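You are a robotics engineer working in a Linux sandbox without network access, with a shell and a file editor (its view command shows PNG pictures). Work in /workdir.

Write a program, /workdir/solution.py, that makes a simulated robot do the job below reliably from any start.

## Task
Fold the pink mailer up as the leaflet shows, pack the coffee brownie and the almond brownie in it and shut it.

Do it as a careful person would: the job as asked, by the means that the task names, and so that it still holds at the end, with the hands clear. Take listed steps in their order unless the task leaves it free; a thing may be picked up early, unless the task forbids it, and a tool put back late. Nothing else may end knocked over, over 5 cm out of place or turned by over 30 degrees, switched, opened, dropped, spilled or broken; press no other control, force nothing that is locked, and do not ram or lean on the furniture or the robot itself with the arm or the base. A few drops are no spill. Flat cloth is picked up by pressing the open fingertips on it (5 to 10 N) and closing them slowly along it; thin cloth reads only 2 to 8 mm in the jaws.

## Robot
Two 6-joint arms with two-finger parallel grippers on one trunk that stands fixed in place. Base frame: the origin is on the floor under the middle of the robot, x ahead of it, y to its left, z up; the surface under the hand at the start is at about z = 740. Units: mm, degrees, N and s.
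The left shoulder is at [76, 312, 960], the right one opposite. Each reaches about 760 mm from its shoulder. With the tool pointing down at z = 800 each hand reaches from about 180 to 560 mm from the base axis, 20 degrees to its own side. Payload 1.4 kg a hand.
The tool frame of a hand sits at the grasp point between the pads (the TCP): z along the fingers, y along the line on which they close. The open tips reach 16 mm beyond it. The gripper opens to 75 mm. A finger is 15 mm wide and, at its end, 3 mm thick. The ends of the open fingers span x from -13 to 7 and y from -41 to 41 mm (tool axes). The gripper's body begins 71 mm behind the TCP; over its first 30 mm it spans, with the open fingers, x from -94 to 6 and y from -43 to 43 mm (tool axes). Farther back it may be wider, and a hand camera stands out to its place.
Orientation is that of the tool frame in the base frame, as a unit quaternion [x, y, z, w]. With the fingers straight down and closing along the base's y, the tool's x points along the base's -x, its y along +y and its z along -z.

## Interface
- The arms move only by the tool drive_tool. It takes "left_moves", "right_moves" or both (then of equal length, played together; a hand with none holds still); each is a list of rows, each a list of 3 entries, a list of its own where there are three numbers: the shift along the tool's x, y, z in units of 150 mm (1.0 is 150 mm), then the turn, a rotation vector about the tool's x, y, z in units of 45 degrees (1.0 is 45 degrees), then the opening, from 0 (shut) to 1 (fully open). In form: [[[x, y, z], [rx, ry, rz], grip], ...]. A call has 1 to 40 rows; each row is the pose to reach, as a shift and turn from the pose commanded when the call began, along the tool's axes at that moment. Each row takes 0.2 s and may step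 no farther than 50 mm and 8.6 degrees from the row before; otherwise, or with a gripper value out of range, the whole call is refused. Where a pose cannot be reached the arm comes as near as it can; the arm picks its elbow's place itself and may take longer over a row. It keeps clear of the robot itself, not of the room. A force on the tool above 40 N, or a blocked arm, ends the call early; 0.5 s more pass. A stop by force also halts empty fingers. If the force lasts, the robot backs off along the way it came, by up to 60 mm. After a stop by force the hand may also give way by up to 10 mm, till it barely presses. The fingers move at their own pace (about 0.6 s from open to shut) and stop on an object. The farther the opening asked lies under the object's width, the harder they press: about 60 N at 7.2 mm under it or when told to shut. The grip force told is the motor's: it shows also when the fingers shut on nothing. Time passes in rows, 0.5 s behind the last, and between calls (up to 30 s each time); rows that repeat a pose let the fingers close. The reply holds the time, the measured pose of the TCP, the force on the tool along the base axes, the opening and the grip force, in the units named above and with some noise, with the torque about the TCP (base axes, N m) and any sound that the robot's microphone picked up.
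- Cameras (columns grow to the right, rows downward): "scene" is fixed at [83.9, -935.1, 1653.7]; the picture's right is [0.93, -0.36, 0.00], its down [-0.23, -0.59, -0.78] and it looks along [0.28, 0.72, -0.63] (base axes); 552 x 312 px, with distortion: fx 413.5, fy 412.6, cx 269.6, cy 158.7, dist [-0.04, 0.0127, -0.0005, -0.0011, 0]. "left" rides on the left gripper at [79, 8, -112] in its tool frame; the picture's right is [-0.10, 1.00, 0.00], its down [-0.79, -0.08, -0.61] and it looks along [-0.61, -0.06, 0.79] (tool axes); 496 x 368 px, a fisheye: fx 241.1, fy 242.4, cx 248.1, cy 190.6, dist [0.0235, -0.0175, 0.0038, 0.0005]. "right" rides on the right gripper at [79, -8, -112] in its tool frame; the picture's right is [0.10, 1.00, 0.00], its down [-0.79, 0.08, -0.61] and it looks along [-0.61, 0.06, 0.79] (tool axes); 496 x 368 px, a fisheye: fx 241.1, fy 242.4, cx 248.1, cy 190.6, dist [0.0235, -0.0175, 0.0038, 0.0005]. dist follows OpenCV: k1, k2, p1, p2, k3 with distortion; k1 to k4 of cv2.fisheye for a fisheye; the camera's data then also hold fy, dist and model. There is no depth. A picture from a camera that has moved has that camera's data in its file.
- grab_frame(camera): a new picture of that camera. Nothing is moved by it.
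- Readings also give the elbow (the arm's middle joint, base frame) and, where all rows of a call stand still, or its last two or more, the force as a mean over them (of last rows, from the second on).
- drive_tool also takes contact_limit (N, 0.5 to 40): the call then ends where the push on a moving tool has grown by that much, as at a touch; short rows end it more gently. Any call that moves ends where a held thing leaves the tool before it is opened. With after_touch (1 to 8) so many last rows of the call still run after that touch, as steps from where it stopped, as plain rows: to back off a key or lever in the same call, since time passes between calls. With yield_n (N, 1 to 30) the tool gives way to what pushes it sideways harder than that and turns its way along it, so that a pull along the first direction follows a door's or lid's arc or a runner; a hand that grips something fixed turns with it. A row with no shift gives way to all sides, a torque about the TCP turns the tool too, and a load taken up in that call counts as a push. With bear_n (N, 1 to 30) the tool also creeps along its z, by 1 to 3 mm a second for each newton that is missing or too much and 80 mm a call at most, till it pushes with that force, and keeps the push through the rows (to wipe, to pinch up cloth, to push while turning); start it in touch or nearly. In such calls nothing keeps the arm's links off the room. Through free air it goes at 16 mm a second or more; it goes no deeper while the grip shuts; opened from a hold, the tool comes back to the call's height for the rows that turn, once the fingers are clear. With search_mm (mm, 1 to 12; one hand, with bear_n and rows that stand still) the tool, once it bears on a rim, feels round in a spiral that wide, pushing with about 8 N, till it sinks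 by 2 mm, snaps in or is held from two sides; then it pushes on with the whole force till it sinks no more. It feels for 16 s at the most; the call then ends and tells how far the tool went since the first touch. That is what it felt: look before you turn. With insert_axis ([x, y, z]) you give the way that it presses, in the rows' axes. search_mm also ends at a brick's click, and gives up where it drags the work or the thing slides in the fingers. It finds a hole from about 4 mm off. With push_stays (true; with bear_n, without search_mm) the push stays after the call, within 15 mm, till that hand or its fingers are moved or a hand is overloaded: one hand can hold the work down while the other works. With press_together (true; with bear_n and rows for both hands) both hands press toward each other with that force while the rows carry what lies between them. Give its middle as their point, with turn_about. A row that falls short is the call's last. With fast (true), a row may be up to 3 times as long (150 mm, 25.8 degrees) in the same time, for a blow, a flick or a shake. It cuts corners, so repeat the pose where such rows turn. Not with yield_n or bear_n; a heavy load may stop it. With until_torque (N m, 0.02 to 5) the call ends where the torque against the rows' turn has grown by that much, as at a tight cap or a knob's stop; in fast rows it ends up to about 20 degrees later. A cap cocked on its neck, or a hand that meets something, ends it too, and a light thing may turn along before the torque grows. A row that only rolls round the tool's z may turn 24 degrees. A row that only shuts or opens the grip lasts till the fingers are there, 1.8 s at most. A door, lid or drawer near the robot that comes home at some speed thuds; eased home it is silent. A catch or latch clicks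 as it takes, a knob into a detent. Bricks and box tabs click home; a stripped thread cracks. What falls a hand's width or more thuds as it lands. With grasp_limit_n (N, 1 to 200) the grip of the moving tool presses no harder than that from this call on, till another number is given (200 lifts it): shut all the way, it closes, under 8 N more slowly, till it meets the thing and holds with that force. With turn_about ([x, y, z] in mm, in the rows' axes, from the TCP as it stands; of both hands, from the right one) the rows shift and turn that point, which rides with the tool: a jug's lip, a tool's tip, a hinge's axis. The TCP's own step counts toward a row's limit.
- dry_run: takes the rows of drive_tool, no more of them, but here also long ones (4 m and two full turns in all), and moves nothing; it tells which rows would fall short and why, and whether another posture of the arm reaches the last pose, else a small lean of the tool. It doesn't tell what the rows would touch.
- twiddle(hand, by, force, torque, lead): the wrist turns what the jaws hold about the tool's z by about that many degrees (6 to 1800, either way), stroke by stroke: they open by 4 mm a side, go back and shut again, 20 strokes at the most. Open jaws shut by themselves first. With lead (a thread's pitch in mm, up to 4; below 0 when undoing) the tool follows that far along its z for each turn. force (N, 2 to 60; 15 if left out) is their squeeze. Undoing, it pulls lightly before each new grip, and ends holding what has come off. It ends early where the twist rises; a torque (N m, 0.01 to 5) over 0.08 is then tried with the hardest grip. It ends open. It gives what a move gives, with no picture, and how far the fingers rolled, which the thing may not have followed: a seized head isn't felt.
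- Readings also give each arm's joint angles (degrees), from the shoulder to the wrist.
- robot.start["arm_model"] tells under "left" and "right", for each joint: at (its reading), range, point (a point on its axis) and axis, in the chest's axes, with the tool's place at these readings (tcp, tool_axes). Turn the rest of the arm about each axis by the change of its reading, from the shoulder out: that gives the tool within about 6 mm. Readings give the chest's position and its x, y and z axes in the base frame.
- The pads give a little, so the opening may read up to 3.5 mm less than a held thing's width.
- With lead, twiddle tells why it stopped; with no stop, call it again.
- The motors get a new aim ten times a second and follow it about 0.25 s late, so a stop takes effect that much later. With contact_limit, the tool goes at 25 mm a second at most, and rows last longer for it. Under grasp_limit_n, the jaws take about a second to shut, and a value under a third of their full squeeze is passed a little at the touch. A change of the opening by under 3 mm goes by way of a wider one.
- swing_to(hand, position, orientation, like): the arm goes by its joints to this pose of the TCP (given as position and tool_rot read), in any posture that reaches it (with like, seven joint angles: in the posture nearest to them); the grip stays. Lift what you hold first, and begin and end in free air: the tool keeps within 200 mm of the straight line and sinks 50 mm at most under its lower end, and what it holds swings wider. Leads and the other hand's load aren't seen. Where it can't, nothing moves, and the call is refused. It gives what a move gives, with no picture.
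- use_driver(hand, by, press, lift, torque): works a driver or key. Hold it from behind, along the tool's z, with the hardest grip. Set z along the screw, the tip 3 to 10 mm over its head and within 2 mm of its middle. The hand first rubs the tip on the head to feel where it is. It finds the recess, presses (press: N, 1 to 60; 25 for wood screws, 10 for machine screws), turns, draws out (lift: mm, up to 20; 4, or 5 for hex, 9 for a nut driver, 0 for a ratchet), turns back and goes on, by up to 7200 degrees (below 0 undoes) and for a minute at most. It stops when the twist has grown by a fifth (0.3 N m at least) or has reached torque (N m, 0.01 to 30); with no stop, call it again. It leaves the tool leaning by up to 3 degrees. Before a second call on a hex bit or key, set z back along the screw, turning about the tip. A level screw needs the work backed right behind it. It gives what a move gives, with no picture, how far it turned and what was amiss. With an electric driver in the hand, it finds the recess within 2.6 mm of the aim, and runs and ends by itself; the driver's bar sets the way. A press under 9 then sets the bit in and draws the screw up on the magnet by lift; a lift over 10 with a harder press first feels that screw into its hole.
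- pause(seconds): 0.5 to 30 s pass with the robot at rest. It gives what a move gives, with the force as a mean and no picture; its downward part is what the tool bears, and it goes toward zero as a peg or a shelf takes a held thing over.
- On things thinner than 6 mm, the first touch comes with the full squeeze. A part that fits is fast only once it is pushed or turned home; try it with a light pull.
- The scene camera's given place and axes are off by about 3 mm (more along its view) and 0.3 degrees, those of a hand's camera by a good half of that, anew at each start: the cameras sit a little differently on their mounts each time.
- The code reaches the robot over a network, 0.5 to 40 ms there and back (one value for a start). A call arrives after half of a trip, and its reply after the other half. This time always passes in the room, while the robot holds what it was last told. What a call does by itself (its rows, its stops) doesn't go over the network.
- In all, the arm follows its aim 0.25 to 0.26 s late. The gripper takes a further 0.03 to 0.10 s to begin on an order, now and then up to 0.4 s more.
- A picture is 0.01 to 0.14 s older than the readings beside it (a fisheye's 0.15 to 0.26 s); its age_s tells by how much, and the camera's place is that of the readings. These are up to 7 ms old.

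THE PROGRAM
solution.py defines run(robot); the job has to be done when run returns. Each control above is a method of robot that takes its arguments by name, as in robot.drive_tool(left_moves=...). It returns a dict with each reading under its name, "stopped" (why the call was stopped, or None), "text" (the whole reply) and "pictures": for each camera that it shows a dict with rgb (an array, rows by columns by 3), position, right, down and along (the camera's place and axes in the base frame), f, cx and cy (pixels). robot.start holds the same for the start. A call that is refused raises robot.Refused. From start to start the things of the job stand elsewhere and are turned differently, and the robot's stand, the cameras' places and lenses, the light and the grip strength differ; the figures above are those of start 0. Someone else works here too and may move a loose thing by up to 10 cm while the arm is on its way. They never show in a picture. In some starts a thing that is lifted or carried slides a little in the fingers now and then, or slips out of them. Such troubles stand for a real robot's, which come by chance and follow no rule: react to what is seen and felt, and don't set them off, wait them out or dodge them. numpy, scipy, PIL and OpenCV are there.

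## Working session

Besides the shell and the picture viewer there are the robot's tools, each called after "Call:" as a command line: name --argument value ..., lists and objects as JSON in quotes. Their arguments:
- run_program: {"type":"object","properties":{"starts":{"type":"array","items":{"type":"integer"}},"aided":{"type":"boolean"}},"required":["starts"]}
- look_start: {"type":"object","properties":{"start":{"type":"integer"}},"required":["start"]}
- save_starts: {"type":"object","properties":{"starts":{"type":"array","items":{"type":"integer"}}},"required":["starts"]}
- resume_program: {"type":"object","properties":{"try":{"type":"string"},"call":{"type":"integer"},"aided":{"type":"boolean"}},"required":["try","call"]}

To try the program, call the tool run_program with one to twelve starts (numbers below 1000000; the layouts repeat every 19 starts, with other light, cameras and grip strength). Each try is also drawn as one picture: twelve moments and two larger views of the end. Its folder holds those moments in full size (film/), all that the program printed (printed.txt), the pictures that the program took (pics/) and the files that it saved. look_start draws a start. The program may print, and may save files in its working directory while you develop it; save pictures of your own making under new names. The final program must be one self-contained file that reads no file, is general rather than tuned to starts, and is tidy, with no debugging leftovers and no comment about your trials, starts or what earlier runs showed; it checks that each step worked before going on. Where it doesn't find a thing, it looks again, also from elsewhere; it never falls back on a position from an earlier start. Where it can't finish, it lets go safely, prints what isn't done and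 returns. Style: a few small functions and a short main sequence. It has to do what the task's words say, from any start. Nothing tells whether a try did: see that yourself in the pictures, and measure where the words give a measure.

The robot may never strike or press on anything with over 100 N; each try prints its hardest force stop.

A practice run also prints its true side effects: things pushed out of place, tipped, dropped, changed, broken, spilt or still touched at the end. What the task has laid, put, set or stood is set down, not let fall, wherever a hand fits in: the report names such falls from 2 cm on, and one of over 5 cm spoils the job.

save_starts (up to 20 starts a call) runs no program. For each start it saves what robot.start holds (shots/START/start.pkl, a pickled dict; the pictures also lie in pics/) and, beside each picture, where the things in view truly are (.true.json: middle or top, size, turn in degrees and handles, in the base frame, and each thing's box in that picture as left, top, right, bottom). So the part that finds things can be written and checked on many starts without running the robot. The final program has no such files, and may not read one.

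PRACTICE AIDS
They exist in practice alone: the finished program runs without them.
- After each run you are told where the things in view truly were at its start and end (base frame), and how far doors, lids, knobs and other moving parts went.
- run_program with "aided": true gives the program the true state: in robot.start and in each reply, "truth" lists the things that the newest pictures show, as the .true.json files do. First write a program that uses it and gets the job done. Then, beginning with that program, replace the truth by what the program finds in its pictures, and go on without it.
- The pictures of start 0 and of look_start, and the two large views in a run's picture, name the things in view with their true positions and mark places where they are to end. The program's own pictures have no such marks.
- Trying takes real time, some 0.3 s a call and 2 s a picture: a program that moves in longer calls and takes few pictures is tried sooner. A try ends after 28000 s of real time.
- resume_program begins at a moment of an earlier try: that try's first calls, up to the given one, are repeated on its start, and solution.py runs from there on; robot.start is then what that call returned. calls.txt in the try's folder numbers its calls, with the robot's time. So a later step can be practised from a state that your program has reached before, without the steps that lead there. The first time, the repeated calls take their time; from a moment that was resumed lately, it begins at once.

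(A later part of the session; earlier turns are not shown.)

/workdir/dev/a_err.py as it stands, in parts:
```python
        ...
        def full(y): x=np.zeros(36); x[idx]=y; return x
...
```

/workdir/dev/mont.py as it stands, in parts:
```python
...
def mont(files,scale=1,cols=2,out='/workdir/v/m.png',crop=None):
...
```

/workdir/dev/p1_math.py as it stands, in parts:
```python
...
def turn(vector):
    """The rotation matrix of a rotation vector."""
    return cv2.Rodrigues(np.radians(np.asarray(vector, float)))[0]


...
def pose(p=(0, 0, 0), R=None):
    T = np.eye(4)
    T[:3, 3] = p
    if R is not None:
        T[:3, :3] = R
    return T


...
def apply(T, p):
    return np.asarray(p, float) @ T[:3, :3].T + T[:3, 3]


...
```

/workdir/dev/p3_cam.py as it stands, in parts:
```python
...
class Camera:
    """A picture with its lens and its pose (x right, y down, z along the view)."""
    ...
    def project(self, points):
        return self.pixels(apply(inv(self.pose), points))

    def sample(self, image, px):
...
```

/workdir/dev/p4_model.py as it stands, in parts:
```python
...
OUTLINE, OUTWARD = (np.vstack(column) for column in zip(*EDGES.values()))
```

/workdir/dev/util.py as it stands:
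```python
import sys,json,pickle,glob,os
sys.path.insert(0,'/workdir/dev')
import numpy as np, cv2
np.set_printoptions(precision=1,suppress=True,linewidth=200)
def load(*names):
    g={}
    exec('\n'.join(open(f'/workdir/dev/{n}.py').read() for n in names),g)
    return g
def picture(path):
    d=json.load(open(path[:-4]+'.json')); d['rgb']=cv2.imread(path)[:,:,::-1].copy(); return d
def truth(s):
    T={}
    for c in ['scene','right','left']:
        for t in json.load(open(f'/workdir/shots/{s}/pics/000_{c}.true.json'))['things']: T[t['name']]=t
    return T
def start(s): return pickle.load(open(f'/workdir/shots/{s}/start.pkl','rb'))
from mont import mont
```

```bash
cd /workdir; cat dev/p3_cam.py dev/p4_model.py dev/p5_see.py dev/harness.py dev/mk.py
```

```text
# ---------------------------------------------------------------- cameras

class Camera:
    """A picture with its lens and its pose (x right, y down, z along the view)."""

    def __init__(self, picture):
        self.rgb = np.ascontiguousarray(picture["rgb"])
        self.focal = np.array([picture["f"], picture.get("fy", picture["f"])], float)
        self.centre = np.array([picture["cx"], picture["cy"]], float)
        self.dist = np.array(picture.get("dist", np.zeros(5)), float)
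        self.fisheye = picture.get("model") == "fisheye"
        axes = np.column_stack([picture["right"], picture["down"], picture["along"]])
        self.pose = pose(picture["position"], Rotation.from_matrix(axes).as_matrix())

    def pixels(self, p):
        """Pixels of points given in the camera's own frame; -1000 where they lie behind it."""
        k, r = self.dist, np.hypot(p[..., 0], p[..., 1]) + 1e-9
        theta = np.arctan2(r, p[..., 2])
        if self.fisheye:
            t2 = theta ** 2
            xy = p[..., :2] * (theta * (1 + t2 * (k[0] + t2 * (k[1] + t2 * (k[2] + t2 * k[3])))) / r)[..., None]
        else:
            z = np.maximum(p[..., 2], 1e-3)
            x, y = p[..., 0] / z, p[..., 1] / z
            r2 = np.minimum(x * x + y * y, 4)
            g = 1 + r2 * (k[0] + r2 * (k[1] + r2 * k[4]))
            xy = np.stack([x * g + 2 * k[2] * x * y + k[3] * (r2 + 2 * x * x),
                           y * g + 2 * k[3] * x * y + k[2] * (r2 + 2 * y * y)], -1)
        return np.where((theta < (1.4 if self.fisheye else 1.0))[..., None], xy * self.focal + self.centre, -1000.0)

    def project(self, points):
        return self.pixels(apply(inv(self.pose), points))

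    def sample(self, image, px):
        shape = px.shape[:-1]
        flat = px.reshape(-1, 2).astype(np.float32)
        pad = -len(flat) % 1000
        flat = np.vstack([flat, np.zeros((pad, 2), np.float32)]).reshape(-1, 1000, 2)
        out = cv2.remap(image, flat, None, cv2.INTER_LINEAR)
        return out.reshape((-1,) + image.shape[2:])[:int(np.prod(shape))].reshape(shape + image.shape[2:])


# ---------------------------------------------------------------- the mailer
# Its frame: x to the right, y towards the lid, z up, from the middle of the floor's card.

TABLE, CARD = 740.0, 3.0
SIDE, END, HEIGHT = 98.3, 61.5, 63.0
EAR, RIM, INNER, LID, WING = 94.8, 161.5, 168.1, 244.2, 87.0


def mirrored(half):
    return half + [(-x, y) for x, y in half[::-1]]


def panels():
    """Each panel's parent, a point and the axis of its crease, and its outline in the flat blank."""
    notch = [(0, -114.8), (7.1, -117.5), (10.5, -124.5)]
    parts = {"floor": (None, None, None, mirrored([(SIDE, -END), (SIDE, END)])),
             "front": ("floor", (0, -END), -X, mirrored(notch + [(EAR, -124.5), (EAR, -END)])),
             "back": ("floor", (0, END), X, mirrored([(EAR, END), (EAR, END + HEIGHT)])),
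             "lid": ("back", (0, END + HEIGHT), X, mirrored([(WING, END + HEIGHT), (WING, LID)])),
             "tuck": ("lid", (0, LID), X, mirrored([(82.8, LID), (82.8, 284), (77, 295), (67, 301)]))}
    ear = [(EAR, 64), (153.2, 64), (153.2, 107.5), (128, 121.2), (EAR, 123.5)]
    wing = [(WING, 126), (107.5, 132.8), (126.3, 152), (141.7, 176.5), (141.7, 220), (WING, 238)]
    inner = [(INNER, 59.3), (230.4, 56.8), (230.4, 44), (233.2, 43), (233.2, 22), (230.4, 21)]
    for s in (1, -1):
        def part(parent, x, outline, flip=1):
            return parent, (s * x, 0), -s * Y, [(s * u, flip * v) for u, v in outline][::s * flip]

        parts["front ear", s] = part("front", EAR, ear, -1)
        parts["back ear", s] = part("back", EAR, ear)
        parts["wing", s] = part("lid", WING, wing)
        parts["outer", s] = part("floor", SIDE, [(SIDE, -END), (RIM, -END), (RIM, END), (SIDE, END)])
        parts["rim", s] = part(("outer", s), RIM, [(RIM, -59.6), (INNER, -59.3), (INNER, 59.3), (RIM, 59.6)])
        parts["inner", s] = part(("rim", s), INNER, [(u, -v) for u, v in inner] + inner[::-1])
    return parts


PANELS = panels()


def folded(name, angles):
    """Takes points of a panel from the flat blank to where these angles put them."""
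    parent, point, axis, _ = PANELS[name]
    if parent is None:
        return np.eye(4)
    return folded(parent, angles) @ hinge((*point, 0), axis * angles.get(name, 0))


def on_card(points):
    """Which points of the plane lie on the flat blank."""
    outlines = [np.float32(outline) for *_, outline in PANELS.values()]
    return np.array([any(cv2.pointPolygonTest(o, (float(x), float(y)), False) >= 0 for o in outlines) for x, y in points])


def cut_edges(name, step=3.0):
    """Points along a panel's free edges, and the outward directions there."""
    corners = np.array(PANELS[name][3], float)
    points, outward = [], []
    for a, b in zip(corners, np.roll(corners, -1, 0)):
        n = int(np.linalg.norm(b - a) / step)
        points += [a + (b - a) * (i + 0.5) / n for i in range(n)]
        outward += [unit([b[1] - a[1], a[0] - b[0]]) for _ in range(n)]
    points, outward = np.array(points), np.array(outward)
    free = ~(on_card(points + 1.0 * outward) | on_card(points + 5.0 * outward))
    return np.c_[points, np.full(len(points), CARD / 2)][free], np.c_[outward, np.zeros(len(points))][free]


EDGES = {name: cut_edges(name) for name in PANELS}
OUTLINE, OUTWARD = (np.vstack(column) for column in zip(*EDGES.values()))


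# ---------------------------------------------------------------- seeing

def pinkness(rgb):
    logs = np.log(cv2.GaussianBlur(rgb.astype(np.float32), (0, 0), 0.7) + 12)
    return logs[..., 0] + logs[..., 2] - 2 * logs[..., 1]


def find_edges(camera, points, outward, reach):
    """Where the pink ends, near these points of the camera's frame: pixels, normals and which were found."""
    px = camera.pixels(points)
    normal = camera.pixels(points + outward) - px
    normal /= np.linalg.norm(normal, axis=1)[:, None] + 1e-9
    d = np.arange(-reach - 3, reach + 3.01, 0.5)
    line = px[:, None] + d[None, :, None] * normal[:, None]
    pink, light = camera.sample(pinkness(camera.rgb), line), camera.sample(camera.rgb.max(2), line)
    fall = (pink[:, 4:-8] - pink[:, 8:-4]) * (np.minimum(light[:, :-12], light[:, 12:]) > 80)
    k, i = fall[:, 1:-1].argmax(1) + 1, np.arange(len(px))
    a, b, c = fall[i, k - 1], fall[i, k], fall[i, k + 1]
    shift = d[6:-6][k] + 0.25 * np.clip((a - c) / (a - 2 * b + c - 1e-9), -2, 2)
    return px + shift[:, None] * normal, normal, b > 0.15


def fit_blank(camera, seen, reaches=(25, 15, 8, 4, 3)):
    """The flat blank's pose in the camera's frame, how firmly the edges fix it, and how many agree."""
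    along = np.cross(Z, OUTWARD)
    for reach in reaches:
        points = apply(seen, OUTLINE)
        tangent = camera.pixels(points + along @ seen[:3, :3].T) - camera.pixels(points)
        target, _, found = find_edges(camera, points, OUTWARD @ seen[:3, :3].T, reach)
        normal = (tangent[:, ::-1] * [1, -1] / (np.linalg.norm(tangent, axis=1)[:, None] + 1e-9))[found]
        for _ in range(5):
            miss, J = slopes(lambda x: ((camera.pixels(apply(nudge(x) @ seen, OUTLINE[found])) - target[found]) * normal).sum(1), np.zeros(6))
            weight = 1 / (1 + (miss / (0.3 + reach / 8)) ** 2)
            firm = (J.T * weight) @ J + np.diag([1, 1, 1, 10, 10, 10]) * (0.3 if reach > 10 else 1e-3)
            seen = nudge(-np.linalg.solve(firm, (J.T * weight) @ miss)) @ seen
    return seen, firm, int((abs(miss) < 0.8).sum())


def sight(hands, arm, box):
    """Takes the flat blank, as this arm's camera sees it, for the arm's calibration."""
    camera = hands.look(arm.name)
    mount = inv(arm.reading) @ camera.pose
    guess = arm.camera_pose(arm.angles, arm.lead, mount, arm.error)
    seen, firm, agree = fit_blank(camera, inv(guess) @ box)
    if agree < 110:
        return False
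    spread = 8 * np.linalg.inv(firm) + np.diag([0.4, 0.4, 0.4, 0.1, 0.1, 0.1]) ** 2
    arm.sights.append((arm.angles, arm.lead, mount, box @ inv(seen), np.linalg.cholesky(np.linalg.inv(spread)).T))
    arm.calibrate()
    return True


# ---- development harness
import pickle, time, base64, sys, os, traceback
np.set_printoptions(precision=1, suppress=True, linewidth=200)
LOGF = None
def log(*a):
    global LOGF
    if LOGF is None: LOGF = open('log.txt', 'w')
    print(*a, file=LOGF, flush=True)
class Spy:
    def __init__(s, robot, n=0):
        s.robot, s.start, s.Refused, s.n, s.truth, s.shots, s.hands, s.t = robot, robot.start, robot.Refused, n, {}, [], None, 0
        s.note(robot.start)
    def note(s, r):
        s.fresh = {t['name'].replace('pink mailer ', ''): t for t in r.get('truth') or []}
        s.truth.update(s.fresh); s.t = r.get('t', s.t)
    def __getattr__(s, name):
        def call(**k):
            r = getattr(s.robot, name)(**k); s.n += 1; s.note(r)
            if r.get('stopped'): log(f'  #{s.n} STOPPED', r['stopped'][:110])
            extra = [l for l in r['text'].split('\n') if not l.startswith(('left_', 'right_', 'chest', 't:', 'left joints', 'right joints', 'taken', 'stops so far', 'stopped in'))]
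            if extra and name != 'dry_run': log(f'  #{s.n} t={s.t}', extra)
            if name == 'grab_frame':
                p = r['pictures'][k['camera']]; cam = Camera(p); arm = getattr(s.hands, k['camera'], None)
                T = cam.pose if arm is None else arm.camera_pose(arm.angles, arm.lead, inv(arm.reading) @ cam.pose, arm.error)
                s.shots.append(dict(n=s.n, cam=k['camera'], pic=p, pose=T, truth=dict(s.fresh), tools={a.name: (a.place, a.gap) for a in s.hands.both}, box=getattr(s.hands,'box',None)))
            return r
        return call
    def dump(s): pickle.dump(s.shots, open('shots.pkl', 'wb'))
SHORT = {'front wall': 'F', 'back wall': 'B', 'lid': 'Lid', 'tuck flap': 'Tk'}
def angles(spy):
    f = lambda n: SHORT.get(n) or ''.join(w[0] for w in n.split()).replace('l', 'L', 1).replace('r', 'R', 1) if n[0] in 'lr' else SHORT.get(n, n)
    m = spy.fresh.get('pink mailer')
    return ' '.join(f"{f(n)}={t['now']:.0f}" for n, t in sorted(spy.fresh.items()) if 'now' in t and abs(t['now']) > 0.6) + (f" box{m['centre']} {m['yaw']} tilt {m['tilt']}" if m else '')
def report(hands, tag, cam=None):
    spy = hands.robot
    if cam: hands.look(cam)
    B = inv(hands.box)
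    log(f'#{spy.n} {tag}:', angles(spy) if cam else '', *[f'| {a.name[0]} tip{apply(B @ a.place, TIP)} off{B[:3, :3] @ (apply(a.place, TIP) - apply(a.aim, TIP))} F{B[:3, :3] @ a.force} g{a.gap:.1f}/{getattr(hands, "reply", {}).get(a.name + "_grasp_force", 0):.0f}N' for a in hands.both if a.place[2, 3] < 915])
def checkpoint(hands, tag):
    spy = hands.robot
    state = {k: v for k, v in vars(hands).items() if k not in ('robot', 'left', 'right', 'both', 'reply')}
    pickle.dump(dict(n=spy.n, state=state, arms=[vars(a) for a in hands.both]), open(f'ck_{tag}.pkl', 'wb')); log(f'== checkpoint {tag} call {spy.n} t={spy.t}')
RESUME = None
def begin(robot):
    ck = pickle.loads(base64.b64decode(RESUME)) if RESUME else None
    spy = Spy(robot, ck['n'] if ck else 0)
    if not ck:
        hands = Hands(spy)
    else:
        hands = Hands.__new__(Hands); hands.robot = spy; vars(hands).update(ck['state'])
        hands.both = hands.left, hands.right = Arm.__new__(Arm), Arm.__new__(Arm)
        for a, v in zip(hands.both, ck['arms']): a.point = TIP; vars(a).update(v)
    spy.hands = hands
    return hands
def true_box(spy):
    T = spy.truth; m = T['pink mailer']; P = []; Q = []
    for n, p in {'left front ear': (-122.3, -91.8), 'right front ear': (122.3, -91.8), 'left back ear': (-122.3, 91.8), 'right back ear': (122.3, 91.8), 'left inner wall': (-199.2, 0), 'right inner wall': (199.2, 0), 'lid': (0, 184.6), 'front wall': (0, -92.9), 'back wall': (0, 93), 'pink mailer': (0, 0), 'left outer wall': (-130, 0), 'right outer wall': (130, 0)}.items():
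        if n in T: P.append(complex(*p)); Q.append(complex(*T[n]['centre'][:2]))
    P, Q = np.array(P), np.array(Q); r = ((Q - Q.mean()) * np.conj(P - P.mean())).sum(); r /= abs(r); c = Q.mean() - r * P.mean()
    return pose([c.real, c.imag, 741.5], turn(Z * np.degrees(np.angle(r))))
def run(robot):
    t0 = time.time(); hands = begin(robot)
    try: experiment(hands)
    except Exception: log(traceback.format_exc()); print(traceback.format_exc()[-600:])
    hands.robot.dump(); log('wall', round(time.time() - t0), 'sim', hands.robot.t)
#!/usr/bin/env python3
"""mk.py experiment [run checkpoint]: builds solution.py for a development run"""
import sys,glob,base64,pickle
src=''.join(open(f).read() for f in sorted(glob.glob('/workdir/dev/p[0-9]*_*.py')))+open('/workdir/dev/harness.py').read()+open(f'/workdir/dev/{sys.argv[1]}.py').read()
if len(sys.argv)>2:
    f=glob.glob(f'/workdir/runs/{sys.argv[2]}*/ck_{sys.argv[3]}.pkl')[0]; b=open(f,'rb').read()
    src=src.replace('RESUME = None','RESUME = %r'%base64.b64encode(b).decode()); print('resume',f.split('/')[-2],'call',pickle.loads(b)['n'])
compile(src,'solution.py','exec'); open('/workdir/solution.py','w').write(src)
```

```bash
cd /workdir; cat dev/e1.py dev/e9.py dev/geo.py dev/dry.py dev/last.sh
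```

```text
def at(hands, p, along=-Z, camera=-Y):
    """tool pose with the fingertips at p in the box frame"""
    R = facing(along, camera); return hands.box @ pose(np.asarray(p, float) - R @ TIP, R)
def park(arm): return pose([250, -430 * arm.side, 930], facing(-Z, -X))
def experiment(hands):
    L, R = hands.both; hands.box = true_box(hands.robot)
    hands.place(Path(L).jaws(0).swing(park(L)), Path(R).jaws(0).swing(park(R)), within=9)
    for arm in hands.both:
        s = arm.side
        for p, along, cam in [((s*60,0,150),(0,0,-1),(0,-1,0)), ((s*150,20,110),(-s*.5,0,-1),(s,-.5,0)), ((s*40,-60,110),(0,.6,-1),(0,-1,0)), ((-s*30,60,100),(-s*.3,.2,-1),(-s*.3,-1,0)),((s*90,110,110),(-s*.1,.1,-1),(s,.2,0)), ((s*120,-30,100),(s*.2,-.1,-1),(s*.5,-1,0))]:
            T = at(hands, p, along, cam)
            if arm.room(T) < 0: log('skip', p, arm.joints_for(T)); continue
            n = hands.robot.n; hands.place(Path(arm).swing(T).wait(2)); before = arm.place; short = arm.q - arm.angles
            ok = sight(hands, arm, hands.box); log(arm.name, ok, 'calls', hands.robot.n - n - 1, 'short', short, 'change', apart(before, arm.place))
        log(arm.error); log(arm.drag)
        hands.place(Path(arm).swing(park(arm)), within=9)
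    checkpoint(hands, 'cal')
    # side views of the right gripper
    hands.place(Path(R).swing(at(hands, (30, 0, 60), -Z, (0, -1, 0))), Path(L).swing(at(hands, (-130, 0, 60), (1, 0, -.8), (0, 0, 1))) if L.room(at(hands, (-130, 0, 60), (1, 0, -.8), (0, 0, 1))) > 0 else Path(L).swing(at(hands, (-130, 0, 60), -Z, (-1, 0, 0))))
    report(hands, 'side', 'left')
    hands.place(Path(R).swing(at(hands, (30, 0, 60), -Z, (1, 0, 0)))); report(hands, 'side', 'left')
    hands.place(Path(R).swing(at(hands, (30, 0, 60), -Z, (0, -1, 0))), Path(L).swing(park(L)))
    # stiffness
    hands.place(Path(R).to(at(hands, (30, 0, 8))))
    for F in [(0,0,0), (0,0,-5), (0,0,-10), (0,0,-15), (0,0,-20), (0,0,-15), (0,0,-10), (0,0,-5), (0,0,0)]:
        hands.play(Path(R).to(at(hands, (30, 0, 1.5)), push=F, pace=4).wait(3)); report(hands, f'press {F}')
        log('     ', R.inverse(R.command) - R.angles, hands.reply['right_moment'])
    hands.place(Path(R).by(Z * 80))
def at(hands, p, along=-Z, camera=-Y, tip=TIP):
    R = facing(along, camera); return hands.box @ pose(np.asarray(p, float) - R @ tip, R)
DRY = globals().get('DRY')
def pinch(hands, R, name, crease, inward, cam, width, squeeze, press, top):
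    crease = np.array(crease)
    def span(roll, gap, z=1.5, d=0):
        along = -inward * sin(roll) - Z * cos(roll); s = np.sign(facing(along, cam)[:, 1] @ inward)
        tip = np.array([-2, s * gap / 2, 16]); return at(hands, crease + inward * d + Z * z, along, cam, tip), tip
    d = (72 - width) / 2 - 1.5
    T, tip = span(-2, 72, 6, d)
    hands.place(Path(R).jaws(72).swing(pose(Z * 70) @ T).to(T))
    hands.play(Path(R).to(span(-2, 72, 1, d)[0], pace=1.2).to(push=-Z * press * .5, point=tip).wait(1))
    hands.play(Path(R).jaws(width + 1, 3).to(push=-Z * press).jaws(width - 6, 4), grasp_limit_n=squeeze); report(hands, name + ' squeezed')
    T, tip = span(top, width, 1, -1.5)
    hands.play(Path(R).to(T, point=tip, pace=6).wait(1)); report(hands, f'roll {top}', 'right')
    hands.play(Path(R).jaws(72, 3))
    hands.play(Path(R).to(push=[0, 0, 0]).to(span(top * .5, 72, 30, d)[0])); report(hands, 'opened', 'right')
def experiment(hands):
    L, R = hands.both; B = hands.box[:3, :3]
    pinch(hands, R, 'front', (60, -61.5, 0), Y, X, 60, 20, 18, 36)
    checkpoint(hands, 'lifted')
    gap, K = 40, 10
    hold = lambda z: at(hands, (-25, 30, z), (.5, 0, -1), -Y)
    def sweep(a, out=0):
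        tilt = np.clip(90 - a, 0, 25); along = Y * sin(tilt) - Z * cos(tilt) - X * .45; s = -np.sign(facing(along, X)[:, 1] @ Y); tip = np.array([2, s * gap / 2, 16])
        ray = lambda b: -Y * cos(b) + Z * sin(b)
        p = np.array([45, -61.5, 0]) + 63 * ray(a) - 13 * ray(max(a, 90 - tilt)) + 1.5 * ray(a - 90) - Y * out
        return at(hands, p, along, X, tip), tip
    hands.place(Path(R).jaws(gap).to(pose(Z * 30) @ sweep(15, 14)[0]).to(sweep(15, 14)[0]), Path(L).jaws(0).swing(hold(100)).to(hold(6)))
    hands.play(Path(L).to(hold(1.5), pace=1.2).to(push=-Z * 18, point=TIP).wait(1)); report(hands, 'hold', 'right')
    checkpoint(hands, 'hold')
    peak = 36
    for a in (15, 30, 45, 60, 75, 90, 105, 120, 135, 150, 165):
        peak = max(a, peak); F = K * max(0, a - .56 * peak + 6) / (63 if a < 62 else 51) * (Y * sin(a) + Z * cos(a))
        T, tip = sweep(a)
        hands.play(Path(R).to(T, push=B @ F, point=tip, pace=4).wait(2), Path(L).to(push=B @ (-Y * F[1] * .7 - Z * 18), rows=4)); report(hands, f'sweep {a} {F}', 'right')
    hands.robot.pause(seconds=20)
    for a in (150, 120, 90, 70):
        F = K * max(0, a - .56 * peak + 6) / 51 * (Y * sin(a) + Z * cos(a)); T, tip = sweep(a)
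        hands.play(Path(R).to(T, push=B @ F, point=tip, pace=6).wait(2), Path(L).to(push=B @ (-Y * F[1] * .7 - Z * 18), rows=4)); report(hands, f'back {a} {F}', 'right')
"""design helpers: hand surface points against the card's panels"""
import sys,pickle; sys.path.insert(0,'/workdir/dev')
from util import *
G=load('p1_math','p2_arm','p3_cam','p4_model'); globals().update(G)
def thick(z): return np.interp(-z,[-16,0,20,40,60],[3,5,11.5,21,32])
def hand_points(gap):
    P=[];N=[]
    for z in np.arange(16,-61,-4.):
        lo=np.interp(-z,[-16,38,53],[-8,-60,-100])
        for x in np.linspace(4,lo,max(3,int((4-lo)/6))):
            for s in(1,-1):
                for y in(0,thick(z)): P.append((x,s*(gap/2+y),z)); N.append('finger')
    for x in np.arange(-100,5,8.):
        for y in np.linspace(-48,48,13):
            for z in(-60,-80,-100):
                P.append((x,y,z)); N.append('body')
    for a in range(0,360,30):
        for z in range(-100,-200,-15): P.append((-44+30*cos(a),30*sin(a),z)); N.append('motor')
    for x in(64,80,96):
        for y in(-18,0,18):
            for z in(-102,-118,-134): P.append((x,y,z)); N.append('cam')
    for x in range(4,64,8): P.append((x,0,-121)); N.append('cam')
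    return np.array(P,float),np.array(N)
def panel_dist(name,angles,P):
    q=apply(inv(folded(name,angles)),P); o=np.array(PANELS[name][3],float); a=o; b=np.roll(o,-1,0); e=b-a
    d=q[:,None,:2]-a; t=np.clip((d*e).sum(2)/((e*e).sum(1)+1e-9),0,1); dd=np.linalg.norm(d-t[...,None]*e,axis=2).min(1)
    cross=((a[:,1]>q[:,None,1])!=(b[:,1]>q[:,None,1]))&(q[:,None,0]<a[:,0]+(q[:,None,1]-a[:,1])*e[:,0]/(e[:,1]+1e-12))
    return np.hypot(np.where(cross.sum(1)%2,0,dd),q[:,2])-1.5
def near(T,gap,angles,skip=(),limit=10):
    """T in the box frame"""
    P,N=hand_points(gap); P=apply(T,P); out={}
    for n in PANELS:
        if n in skip: continue
        d=panel_dist(n,angles,P)
        if d.min()<limit: out[n if isinstance(n,str) else n[0]+('R' if n[1]>0 else 'L')]=f'{N[d.argmin()]}{d.min():.0f}'
    m=(N!='finger')|(hand_points(gap)[0][:,2]<-5)
    if P[m,2].min()<limit: out['table']=f'{N[m][P[m,2].argmin()]}{P[m,2].min()+1.5:.0f}'
    return out
ST=start(17); L,R=Arm(ST,'left'),Arm(ST,'right')
def box_at(x,y,yaw): return pose([x,y,741.5],turn(Z*(yaw-90)))
def tool(p,along,camera,tip=TIP):
    Rm=facing(along,camera); return pose(np.asarray(p,float)-Rm@np.asarray(tip,float),Rm)
def trunk(arm,T,gap=0):
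    A=arm.balls(arm.joints_for(T),gap)[7:]; return (np.linalg.norm(np.maximum(0,abs(A[:,:3]-[10,0,820])-[150,445,35]),axis=1)-A[:,3]).min()
def aimed(lean,yaw,cam=-Y):
    """hand's top leans towards +u by lean, then the whole hand is yawed about z"""
    Rm=turn(Z*yaw); return Rm@np.array([-sin(lean),0,-cos(lean)]),Rm@np.asarray(cam,float)
def mir(T): return np.diag([-1.,1,1,1])@T@np.diag([1.,-1,1,1])
def lean(u,v): return unit([-np.tan(np.radians(u)),-np.tan(np.radians(v)),-1])
def both(box,TL,TR,gl=0,gr=0): return clearance(L.balls(L.joints_for(box@TL),gl),R.balls(R.joints_for(box@TR),gr))
#!/usr/bin/env python3
"""Runs the built solution.py on an ideal arm (no physics, no pictures); reports limits and clearances per call."""
import sys,os; sys.path.insert(0,'/workdir/dev')
from util import *
def make(G,st):
    class Fake:
        start=st
        class Refused(Exception): pass
    H=G['Hands']
    def play(self,*paths,**o):
        n=max(len(p.rows) for p in paths); worst=dict(arms=999,told=999,table=999,trunk=999,limit=99); at={}
        for p in paths: p.wait(n-len(p.rows))
        for i in range(n):
            for p in paths:
                p.arm.told=p.arm.inverse(p.arm.row(*p.rows[i])); p.arm.angles=p.arm.q; p.arm.gap=p.arm.grip*75; p.arm.reading=p.arm.forward(p.arm.q)
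            B=[a.balls(a.q,a.grip*75) for a in self.both]; A=np.vstack([b[7:] for b in B])
            v=dict(arms=G['clearance'](*B),told=G['clearance'](*[a.balls(getattr(a,'told',a.q),a.grip*75) for a in self.both]),table=(A[:,2]-A[:,3]-740)[A[:,3]>3].min(),
                   trunk=(np.linalg.norm(np.maximum(0,abs(A[:,:3]-[10,0,820])-[150,445,35]),axis=1)-A[:,3]).min(),
                   limit=min(min((p.arm.q-G['LOW']).min(),(G['HIGH']-p.arm.q).min(),p.arm.q[2]-21) for p in paths))
            for k in v:
                if v[k]<worst[k]:
                    worst[k]=v[k]; at[k]=i
                    if k=='told':
                        a,b=[a.balls(getattr(a,'told',a.q),a.grip*75) for a in self.both]; D=np.linalg.norm(a[:,None,:3]-b[None,:,:3],axis=2)-a[:,None,3]-b[None,:,3]
                        nm=lambda j:'upper' if j<7 else 'fore' if j<15 else 'wrist' if j<18 else 'motor' if j<20 else 'cam' if j<23 else 'body' if j<39 else 'finger'
                        at[k]=(i,'/'.join(map(nm,np.unravel_index(D.argmin(),D.shape))))
        self.robot.t+=n*.2+.5
        bad={k:(round(float(worst[k])),at[k]) for k,l in dict(arms=15,told=12,table=2,trunk=15,limit=.01).items() if worst[k]<l}
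        if bad:
            f=sys._getframe(1)
            while f.f_code.co_name in('place','play','<lambda>'): f=f.f_back
            print('  !',f.f_code.co_name,SRC[f.f_lineno-1].strip()[:70],bad,'of',n,*[p.arm.q.round() for p in paths if 'limit' in bad])
        if G.get('SNAP'): G['SNAP'](self)
        return True
    H.play=play; H.place=lambda self,*p,**k: play(self,*p); H.look=lambda self,n: None
    G['log']=lambda *a: None; G['report']=lambda *a,**k: None; G['checkpoint']=lambda *a: None; G['sight']=lambda *a: True
    Fake.pause=lambda s,**k: dict(text='')
    return Fake()
SRC=open('/workdir/solution.py').read().split('\n')
if __name__=='__main__':
    G={}; exec(compile('\n'.join(SRC),'solution.py','exec'),G); s=int(sys.argv[1]); st=start(s); st['truth']=list(truth(s).values())
    G['DRY']=True; hands=G['begin'](make(G,st)); G['experiment'](hands); print('dry ok, time',round(hands.robot.t))
#!/bin/bash
ls -d /workdir/runs/* | sort | tail -1
```

View /workdir/start0/pics/000_scene.png

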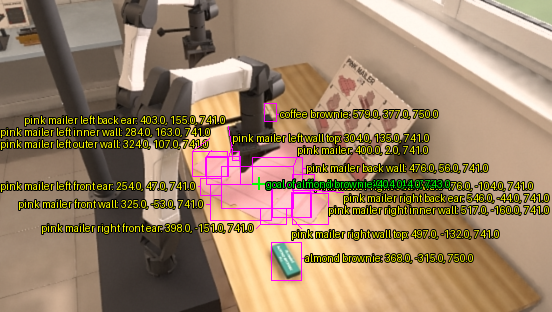

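```bash
cd /workdir; cat dev/util.py dev/draw.py dev/mont.py; python3 -c "
import json,glob
for f in glob.glob('shots/17/pics/*scene*.true.json'):
    d=json.load(open(f)); 
    for t in (d if isinstance(d,list) else d.get('things',d)): print(t)
"; ls runs
```

```text
import sys,json,pickle,glob,os
sys.path.insert(0,'/workdir/dev')
import numpy as np, cv2
np.set_printoptions(precision=1,suppress=True,linewidth=200)
def load(*names):
    g={}
    exec('\n'.join(open(f'/workdir/dev/{n}.py').read() for n in names),g)
    return g
def picture(path):
    d=json.load(open(path[:-4]+'.json')); d['rgb']=cv2.imread(path)[:,:,::-1].copy(); return d
def truth(s):
    T={}
    for c in ['scene','right','left']:
        for t in json.load(open(f'/workdir/shots/{s}/pics/000_{c}.true.json'))['things']: T[t['name']]=t
    return T
def start(s): return pickle.load(open(f'/workdir/shots/{s}/start.pkl','rb'))
from mont import mont
"""orthographic drawings of the sphere model and the card"""
import numpy as np, cv2
def draw(G, hands, angles={}, span=260, size=420, centre=(0,0,80), told=False):
    Bi=G['inv'](hands.box); ims=[]
    for ax in [((1,0,0),(0,1,0)),((1,0,0),(0,0,1)),((0,1,0),(0,0,1))]:
        ax=np.array(ax,float); dep=np.cross(ax[0],ax[1]); k=size/2/span
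        im=np.full((size,size,3),255,np.uint8); P=lambda p:(((np.array(p)-centre)@ax.T)*[k,-k]+size/2)
        items=[]
        for a,c in zip(hands.both,[(220,120,40),(40,150,40)]):
            b=a.balls(a.told if told else a.q,a.grip*75); p=G['apply'](Bi,b[:,:3])
            items+=[(q@dep,q,r,c) for q,r in zip(p,b[:,3])]
        for d,q,r,c in sorted(items,key=lambda t:t[0]):
            cv2.circle(im,tuple((P(q)*4).astype(int)),int(r*k*4),c,1,cv2.LINE_AA,2)
        for n,(_,_,_,o) in G['PANELS'].items():
            p=G['apply'](G['folded'](n,angles),np.c_[o,np.zeros(len(o))]); cv2.polylines(im,[(P(p)*4).astype(np.int32)],True,(180,60,255),1,cv2.LINE_AA,2)
        ims.append(im)
    return np.hstack(ims)
#!/usr/bin/env python3
"""mont.py out scale cols files..."""
import sys,cv2,numpy as np,os
def mont(files,scale=1,cols=2,out='/workdir/v/m.png',crop=None):
    ims=[]
    for f in files:
        im=cv2.imread(f) if isinstance(f,str) else f
        if crop: im=im[crop[1]:crop[3],crop[0]:crop[2]]
        im=cv2.resize(im,None,fx=scale,fy=scale,interpolation=cv2.INTER_CUBIC if scale>1 else cv2.INTER_AREA)
        if isinstance(f,str): cv2.putText(im,os.path.basename(f)[:-4],(3,14),0,0.5,(0,255,255),1)
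        ims.append(im)
    h=max(i.shape[0] for i in ims); w=max(i.shape[1] for i in ims)
    rows=(len(ims)+cols-1)//cols
    M=np.zeros((rows*h,cols*w,3),np.uint8)
    for k,i in enumerate(ims): M[k//cols*h:k//cols*h+i.shape[0],k%cols*w:k%cols*w+i.shape[1]]=i
    cv2.imwrite(out,M)
if __name__=='__main__':
    mont(sys.argv[3:],float(sys.argv[1]),int(sys.argv[2]))
{'name': 'pink mailer', 'centre': [384.0, -31.0, 741.0], 'size': [196.0, 123.0, 3.0], 'yaw': -90.0, 'tilt': 0, 'foot_top_z': [740.0, 743.0], 'box': [261, 132, 334, 197]}
{'name': 'coffee brownie', 'centre': [540.0, 257.0, 750.0], 'size': [105.0, 40.0, 20.0], 'yaw': 69.0, 'tilt': 0, 'foot_top_z': [740.0, 760.0], 'box': [171, 177, 211, 202]}
{'name': 'pink mailer inside', 'top': [388.0, -31.0, 743.0], 'size': [152.0, 96.0], 'yaw': -90.0}
{'name': 'almond brownie', 'centre': [364.0, -406.0, 750.0], 'size': [105.0, 40.0, 20.0], 'yaw': -140.0, 'tilt': 0, 'foot_top_z': [740.0, 760.0], 'box': [361, 92, 393, 105]}
{'name': 'pink mailer right front ear', 'centre': [293.0, -154.0, 741.0], 'handles': [[297.0, -176.0, 741.0]], 'moves': 'turns', 'axis': [-1.0, -0.01, 0.0], 'pivot': [291.0, -127.0, 741.0], 'now': -0.0, 'shut_open': [90.0, 0.0], 'box': [334, 146, 356, 168]}
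{'name': 'pink mailer right outer wall', 'centre': [385.0, -161.0, 741.0], 'moves': 'turns', 'axis': [-1.0, -0.01, 0.0], 'pivot': [384.0, -130.0, 741.0], 'now': 0.0, 'shut_open': [90.0, 0.0], 'box': [305, 121, 347, 155]}
{'name': 'pink mailer right wall top', 'centre': [385.0, -196.0, 741.0], 'moves': 'turns', 'axis': [-1.0, -0.01, 0.0], 'pivot': [385.0, -193.0, 741.0], 'now': 0.0, 'shut_open': [90.0, 0.0], 'box': [318, 121, 347, 143]}
{'name': 'pink mailer right inner wall', 'centre': [385.0, -231.0, 741.0], 'handles': [[385.0, -254.0, 741.0]], 'moves': 'turns', 'axis': [-1.0, -0.01, 0.0], 'pivot': [385.0, -200.0, 741.0], 'now': 0.0, 'shut_open': [90.0, 0.0], 'box': [319, 111, 358, 142]}
{'name': 'pink mailer front wall', 'centre': [291.0, -32.0, 741.0], 'moves': 'turns', 'axis': [-0.01, 1.0, 0.0], 'pivot': [322.0, -32.0, 741.0], 'now': 0.0, 'shut_open': [90.0, 0.0], 'box': [292, 156, 350, 210]}
{'name': 'pink mailer right back ear', 'centre': [476.0, -153.0, 741.0], 'handles': [[472.0, -175.0, 741.0]], 'moves': 'turns', 'axis': [-1.0, -0.01, 0.0], 'pivot': [478.0, -126.0, 741.0], 'now': 0.0, 'shut_open': [90.0, 0.0], 'box': [290, 115, 314, 132]}
{'name': 'pink mailer back wall', 'centre': [477.0, -31.0, 741.0], 'moves': 'turns', 'axis': [0.01, -1.0, 0.0], 'pivot': [445.0, -31.0, 741.0], 'now': -0.0, 'shut_open': [90.0, 0.0], 'box': [247, 122, 303, 170]}
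{'name': 'pink mailer left front ear', 'centre': [291.0, 90.0, 741.0], 'handles': [[295.0, 112.0, 741.0]], 'moves': 'turns', 'axis': [1.0, 0.01, 0.0], 'pivot': [289.0, 63.0, 741.0], 'now': -0.0, 'shut_open': [90.0, 0.0], 'box': [280, 197, 307, 219]}
{'name': 'pink mailer left outer wall', 'centre': [383.0, 99.0, 741.0], 'moves': 'turns', 'axis': [1.0, 0.01, 0.0], 'pivot': [383.0, 67.0, 741.0], 'now': 0.0, 'shut_open': [90.0, 0.0], 'box': [245, 171, 291, 211]}
{'name': 'pink mailer right lid wing', 'centre': [570.0, -141.0, 741.0], 'handles': [[583.0, -163.0, 741.0]], 'moves': 'turns', 'axis': [-1.0, -0.01, 0.0], 'pivot': [567.0, -117.0, 741.0], 'now': 0.0, 'shut_open': [90.0, 0.0], 'box': [263, 99, 289, 123]}
{'name': 'pink mailer left inner wall', 'centre': [382.0, 168.0, 741.0], 'handles': [[382.0, 191.0, 741.0]], 'moves': 'turns', 'axis': [1.0, 0.01, 0.0], 'pivot': [383.0, 137.0, 741.0], 'now': 0.0, 'shut_open': [90.0, 0.0], 'box': [230, 186, 273, 220]}
{'name': 'pink mailer lid', 'centre': [568.0, -30.0, 741.0], 'moves': 'turns', 'axis': [0.01, -1.0, 0.0], 'pivot': [508.0, -31.0, 741.0], 'now': -0.0, 'shut_open': [90.0, 0.0], 'box': [223, 104, 288, 156]}
002_start17
003_start17
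003_start4
003_start6
004_start17
004_start4
005_start17
006_start17
007_start17
008_start17
009_start17
010_start17
011_start17
012_start17
013_start17
014_start17
```

```bash
cd /workdir; cat > /tmp/lay.py <<'E'
import sys; sys.path.insert(0,'/workdir/dev')
from util import *
G=load('p1_math','p2_arm','p3_cam','p4_model'); globals().update(G)
ims=[]
names=set()
for s in range(19):
    T=truth(s); names|=set(T)
    cam=Camera(start(s)['pictures']['scene'])
    xs=np.arange(950,100,-3.); ys=np.arange(600,-600,-3.)
    P=np.stack([*np.meshgrid(xs,ys,indexing='ij'),np.full((len(xs),len(ys)),741.)],-1)
    im=cam.sample(cam.rgb,cam.project(P))[:,:,::-1].copy()
    f=lambda x,y:(int((600-y)/3),int((950-x)/3))
    for x in range(200,901,100): cv2.line(im,f(x,600),f(x,560),(255,0,0),1); cv2.line(im,f(x,15),f(x,-15),(255,0,0),1)
    B=pose([400,0,741.5],turn(Z*-90))
    for p in apply(B,OUTLINE)[::2]: cv2.circle(im,f(*p[:2]),0,(0,0,0),-1)
    cv2.putText(im,str(s),(3,14),0,.5,(0,255,255),1); ims.append(im)
print([n for n in names if 'mailer' not in n])
mont(ims[:10],1,4,'v/a.png'); mont(ims[10:],1,4,'v/b.png')
E
python3 /tmp/lay.py
```

```text
['coffee brownie', 'almond brownie']
```

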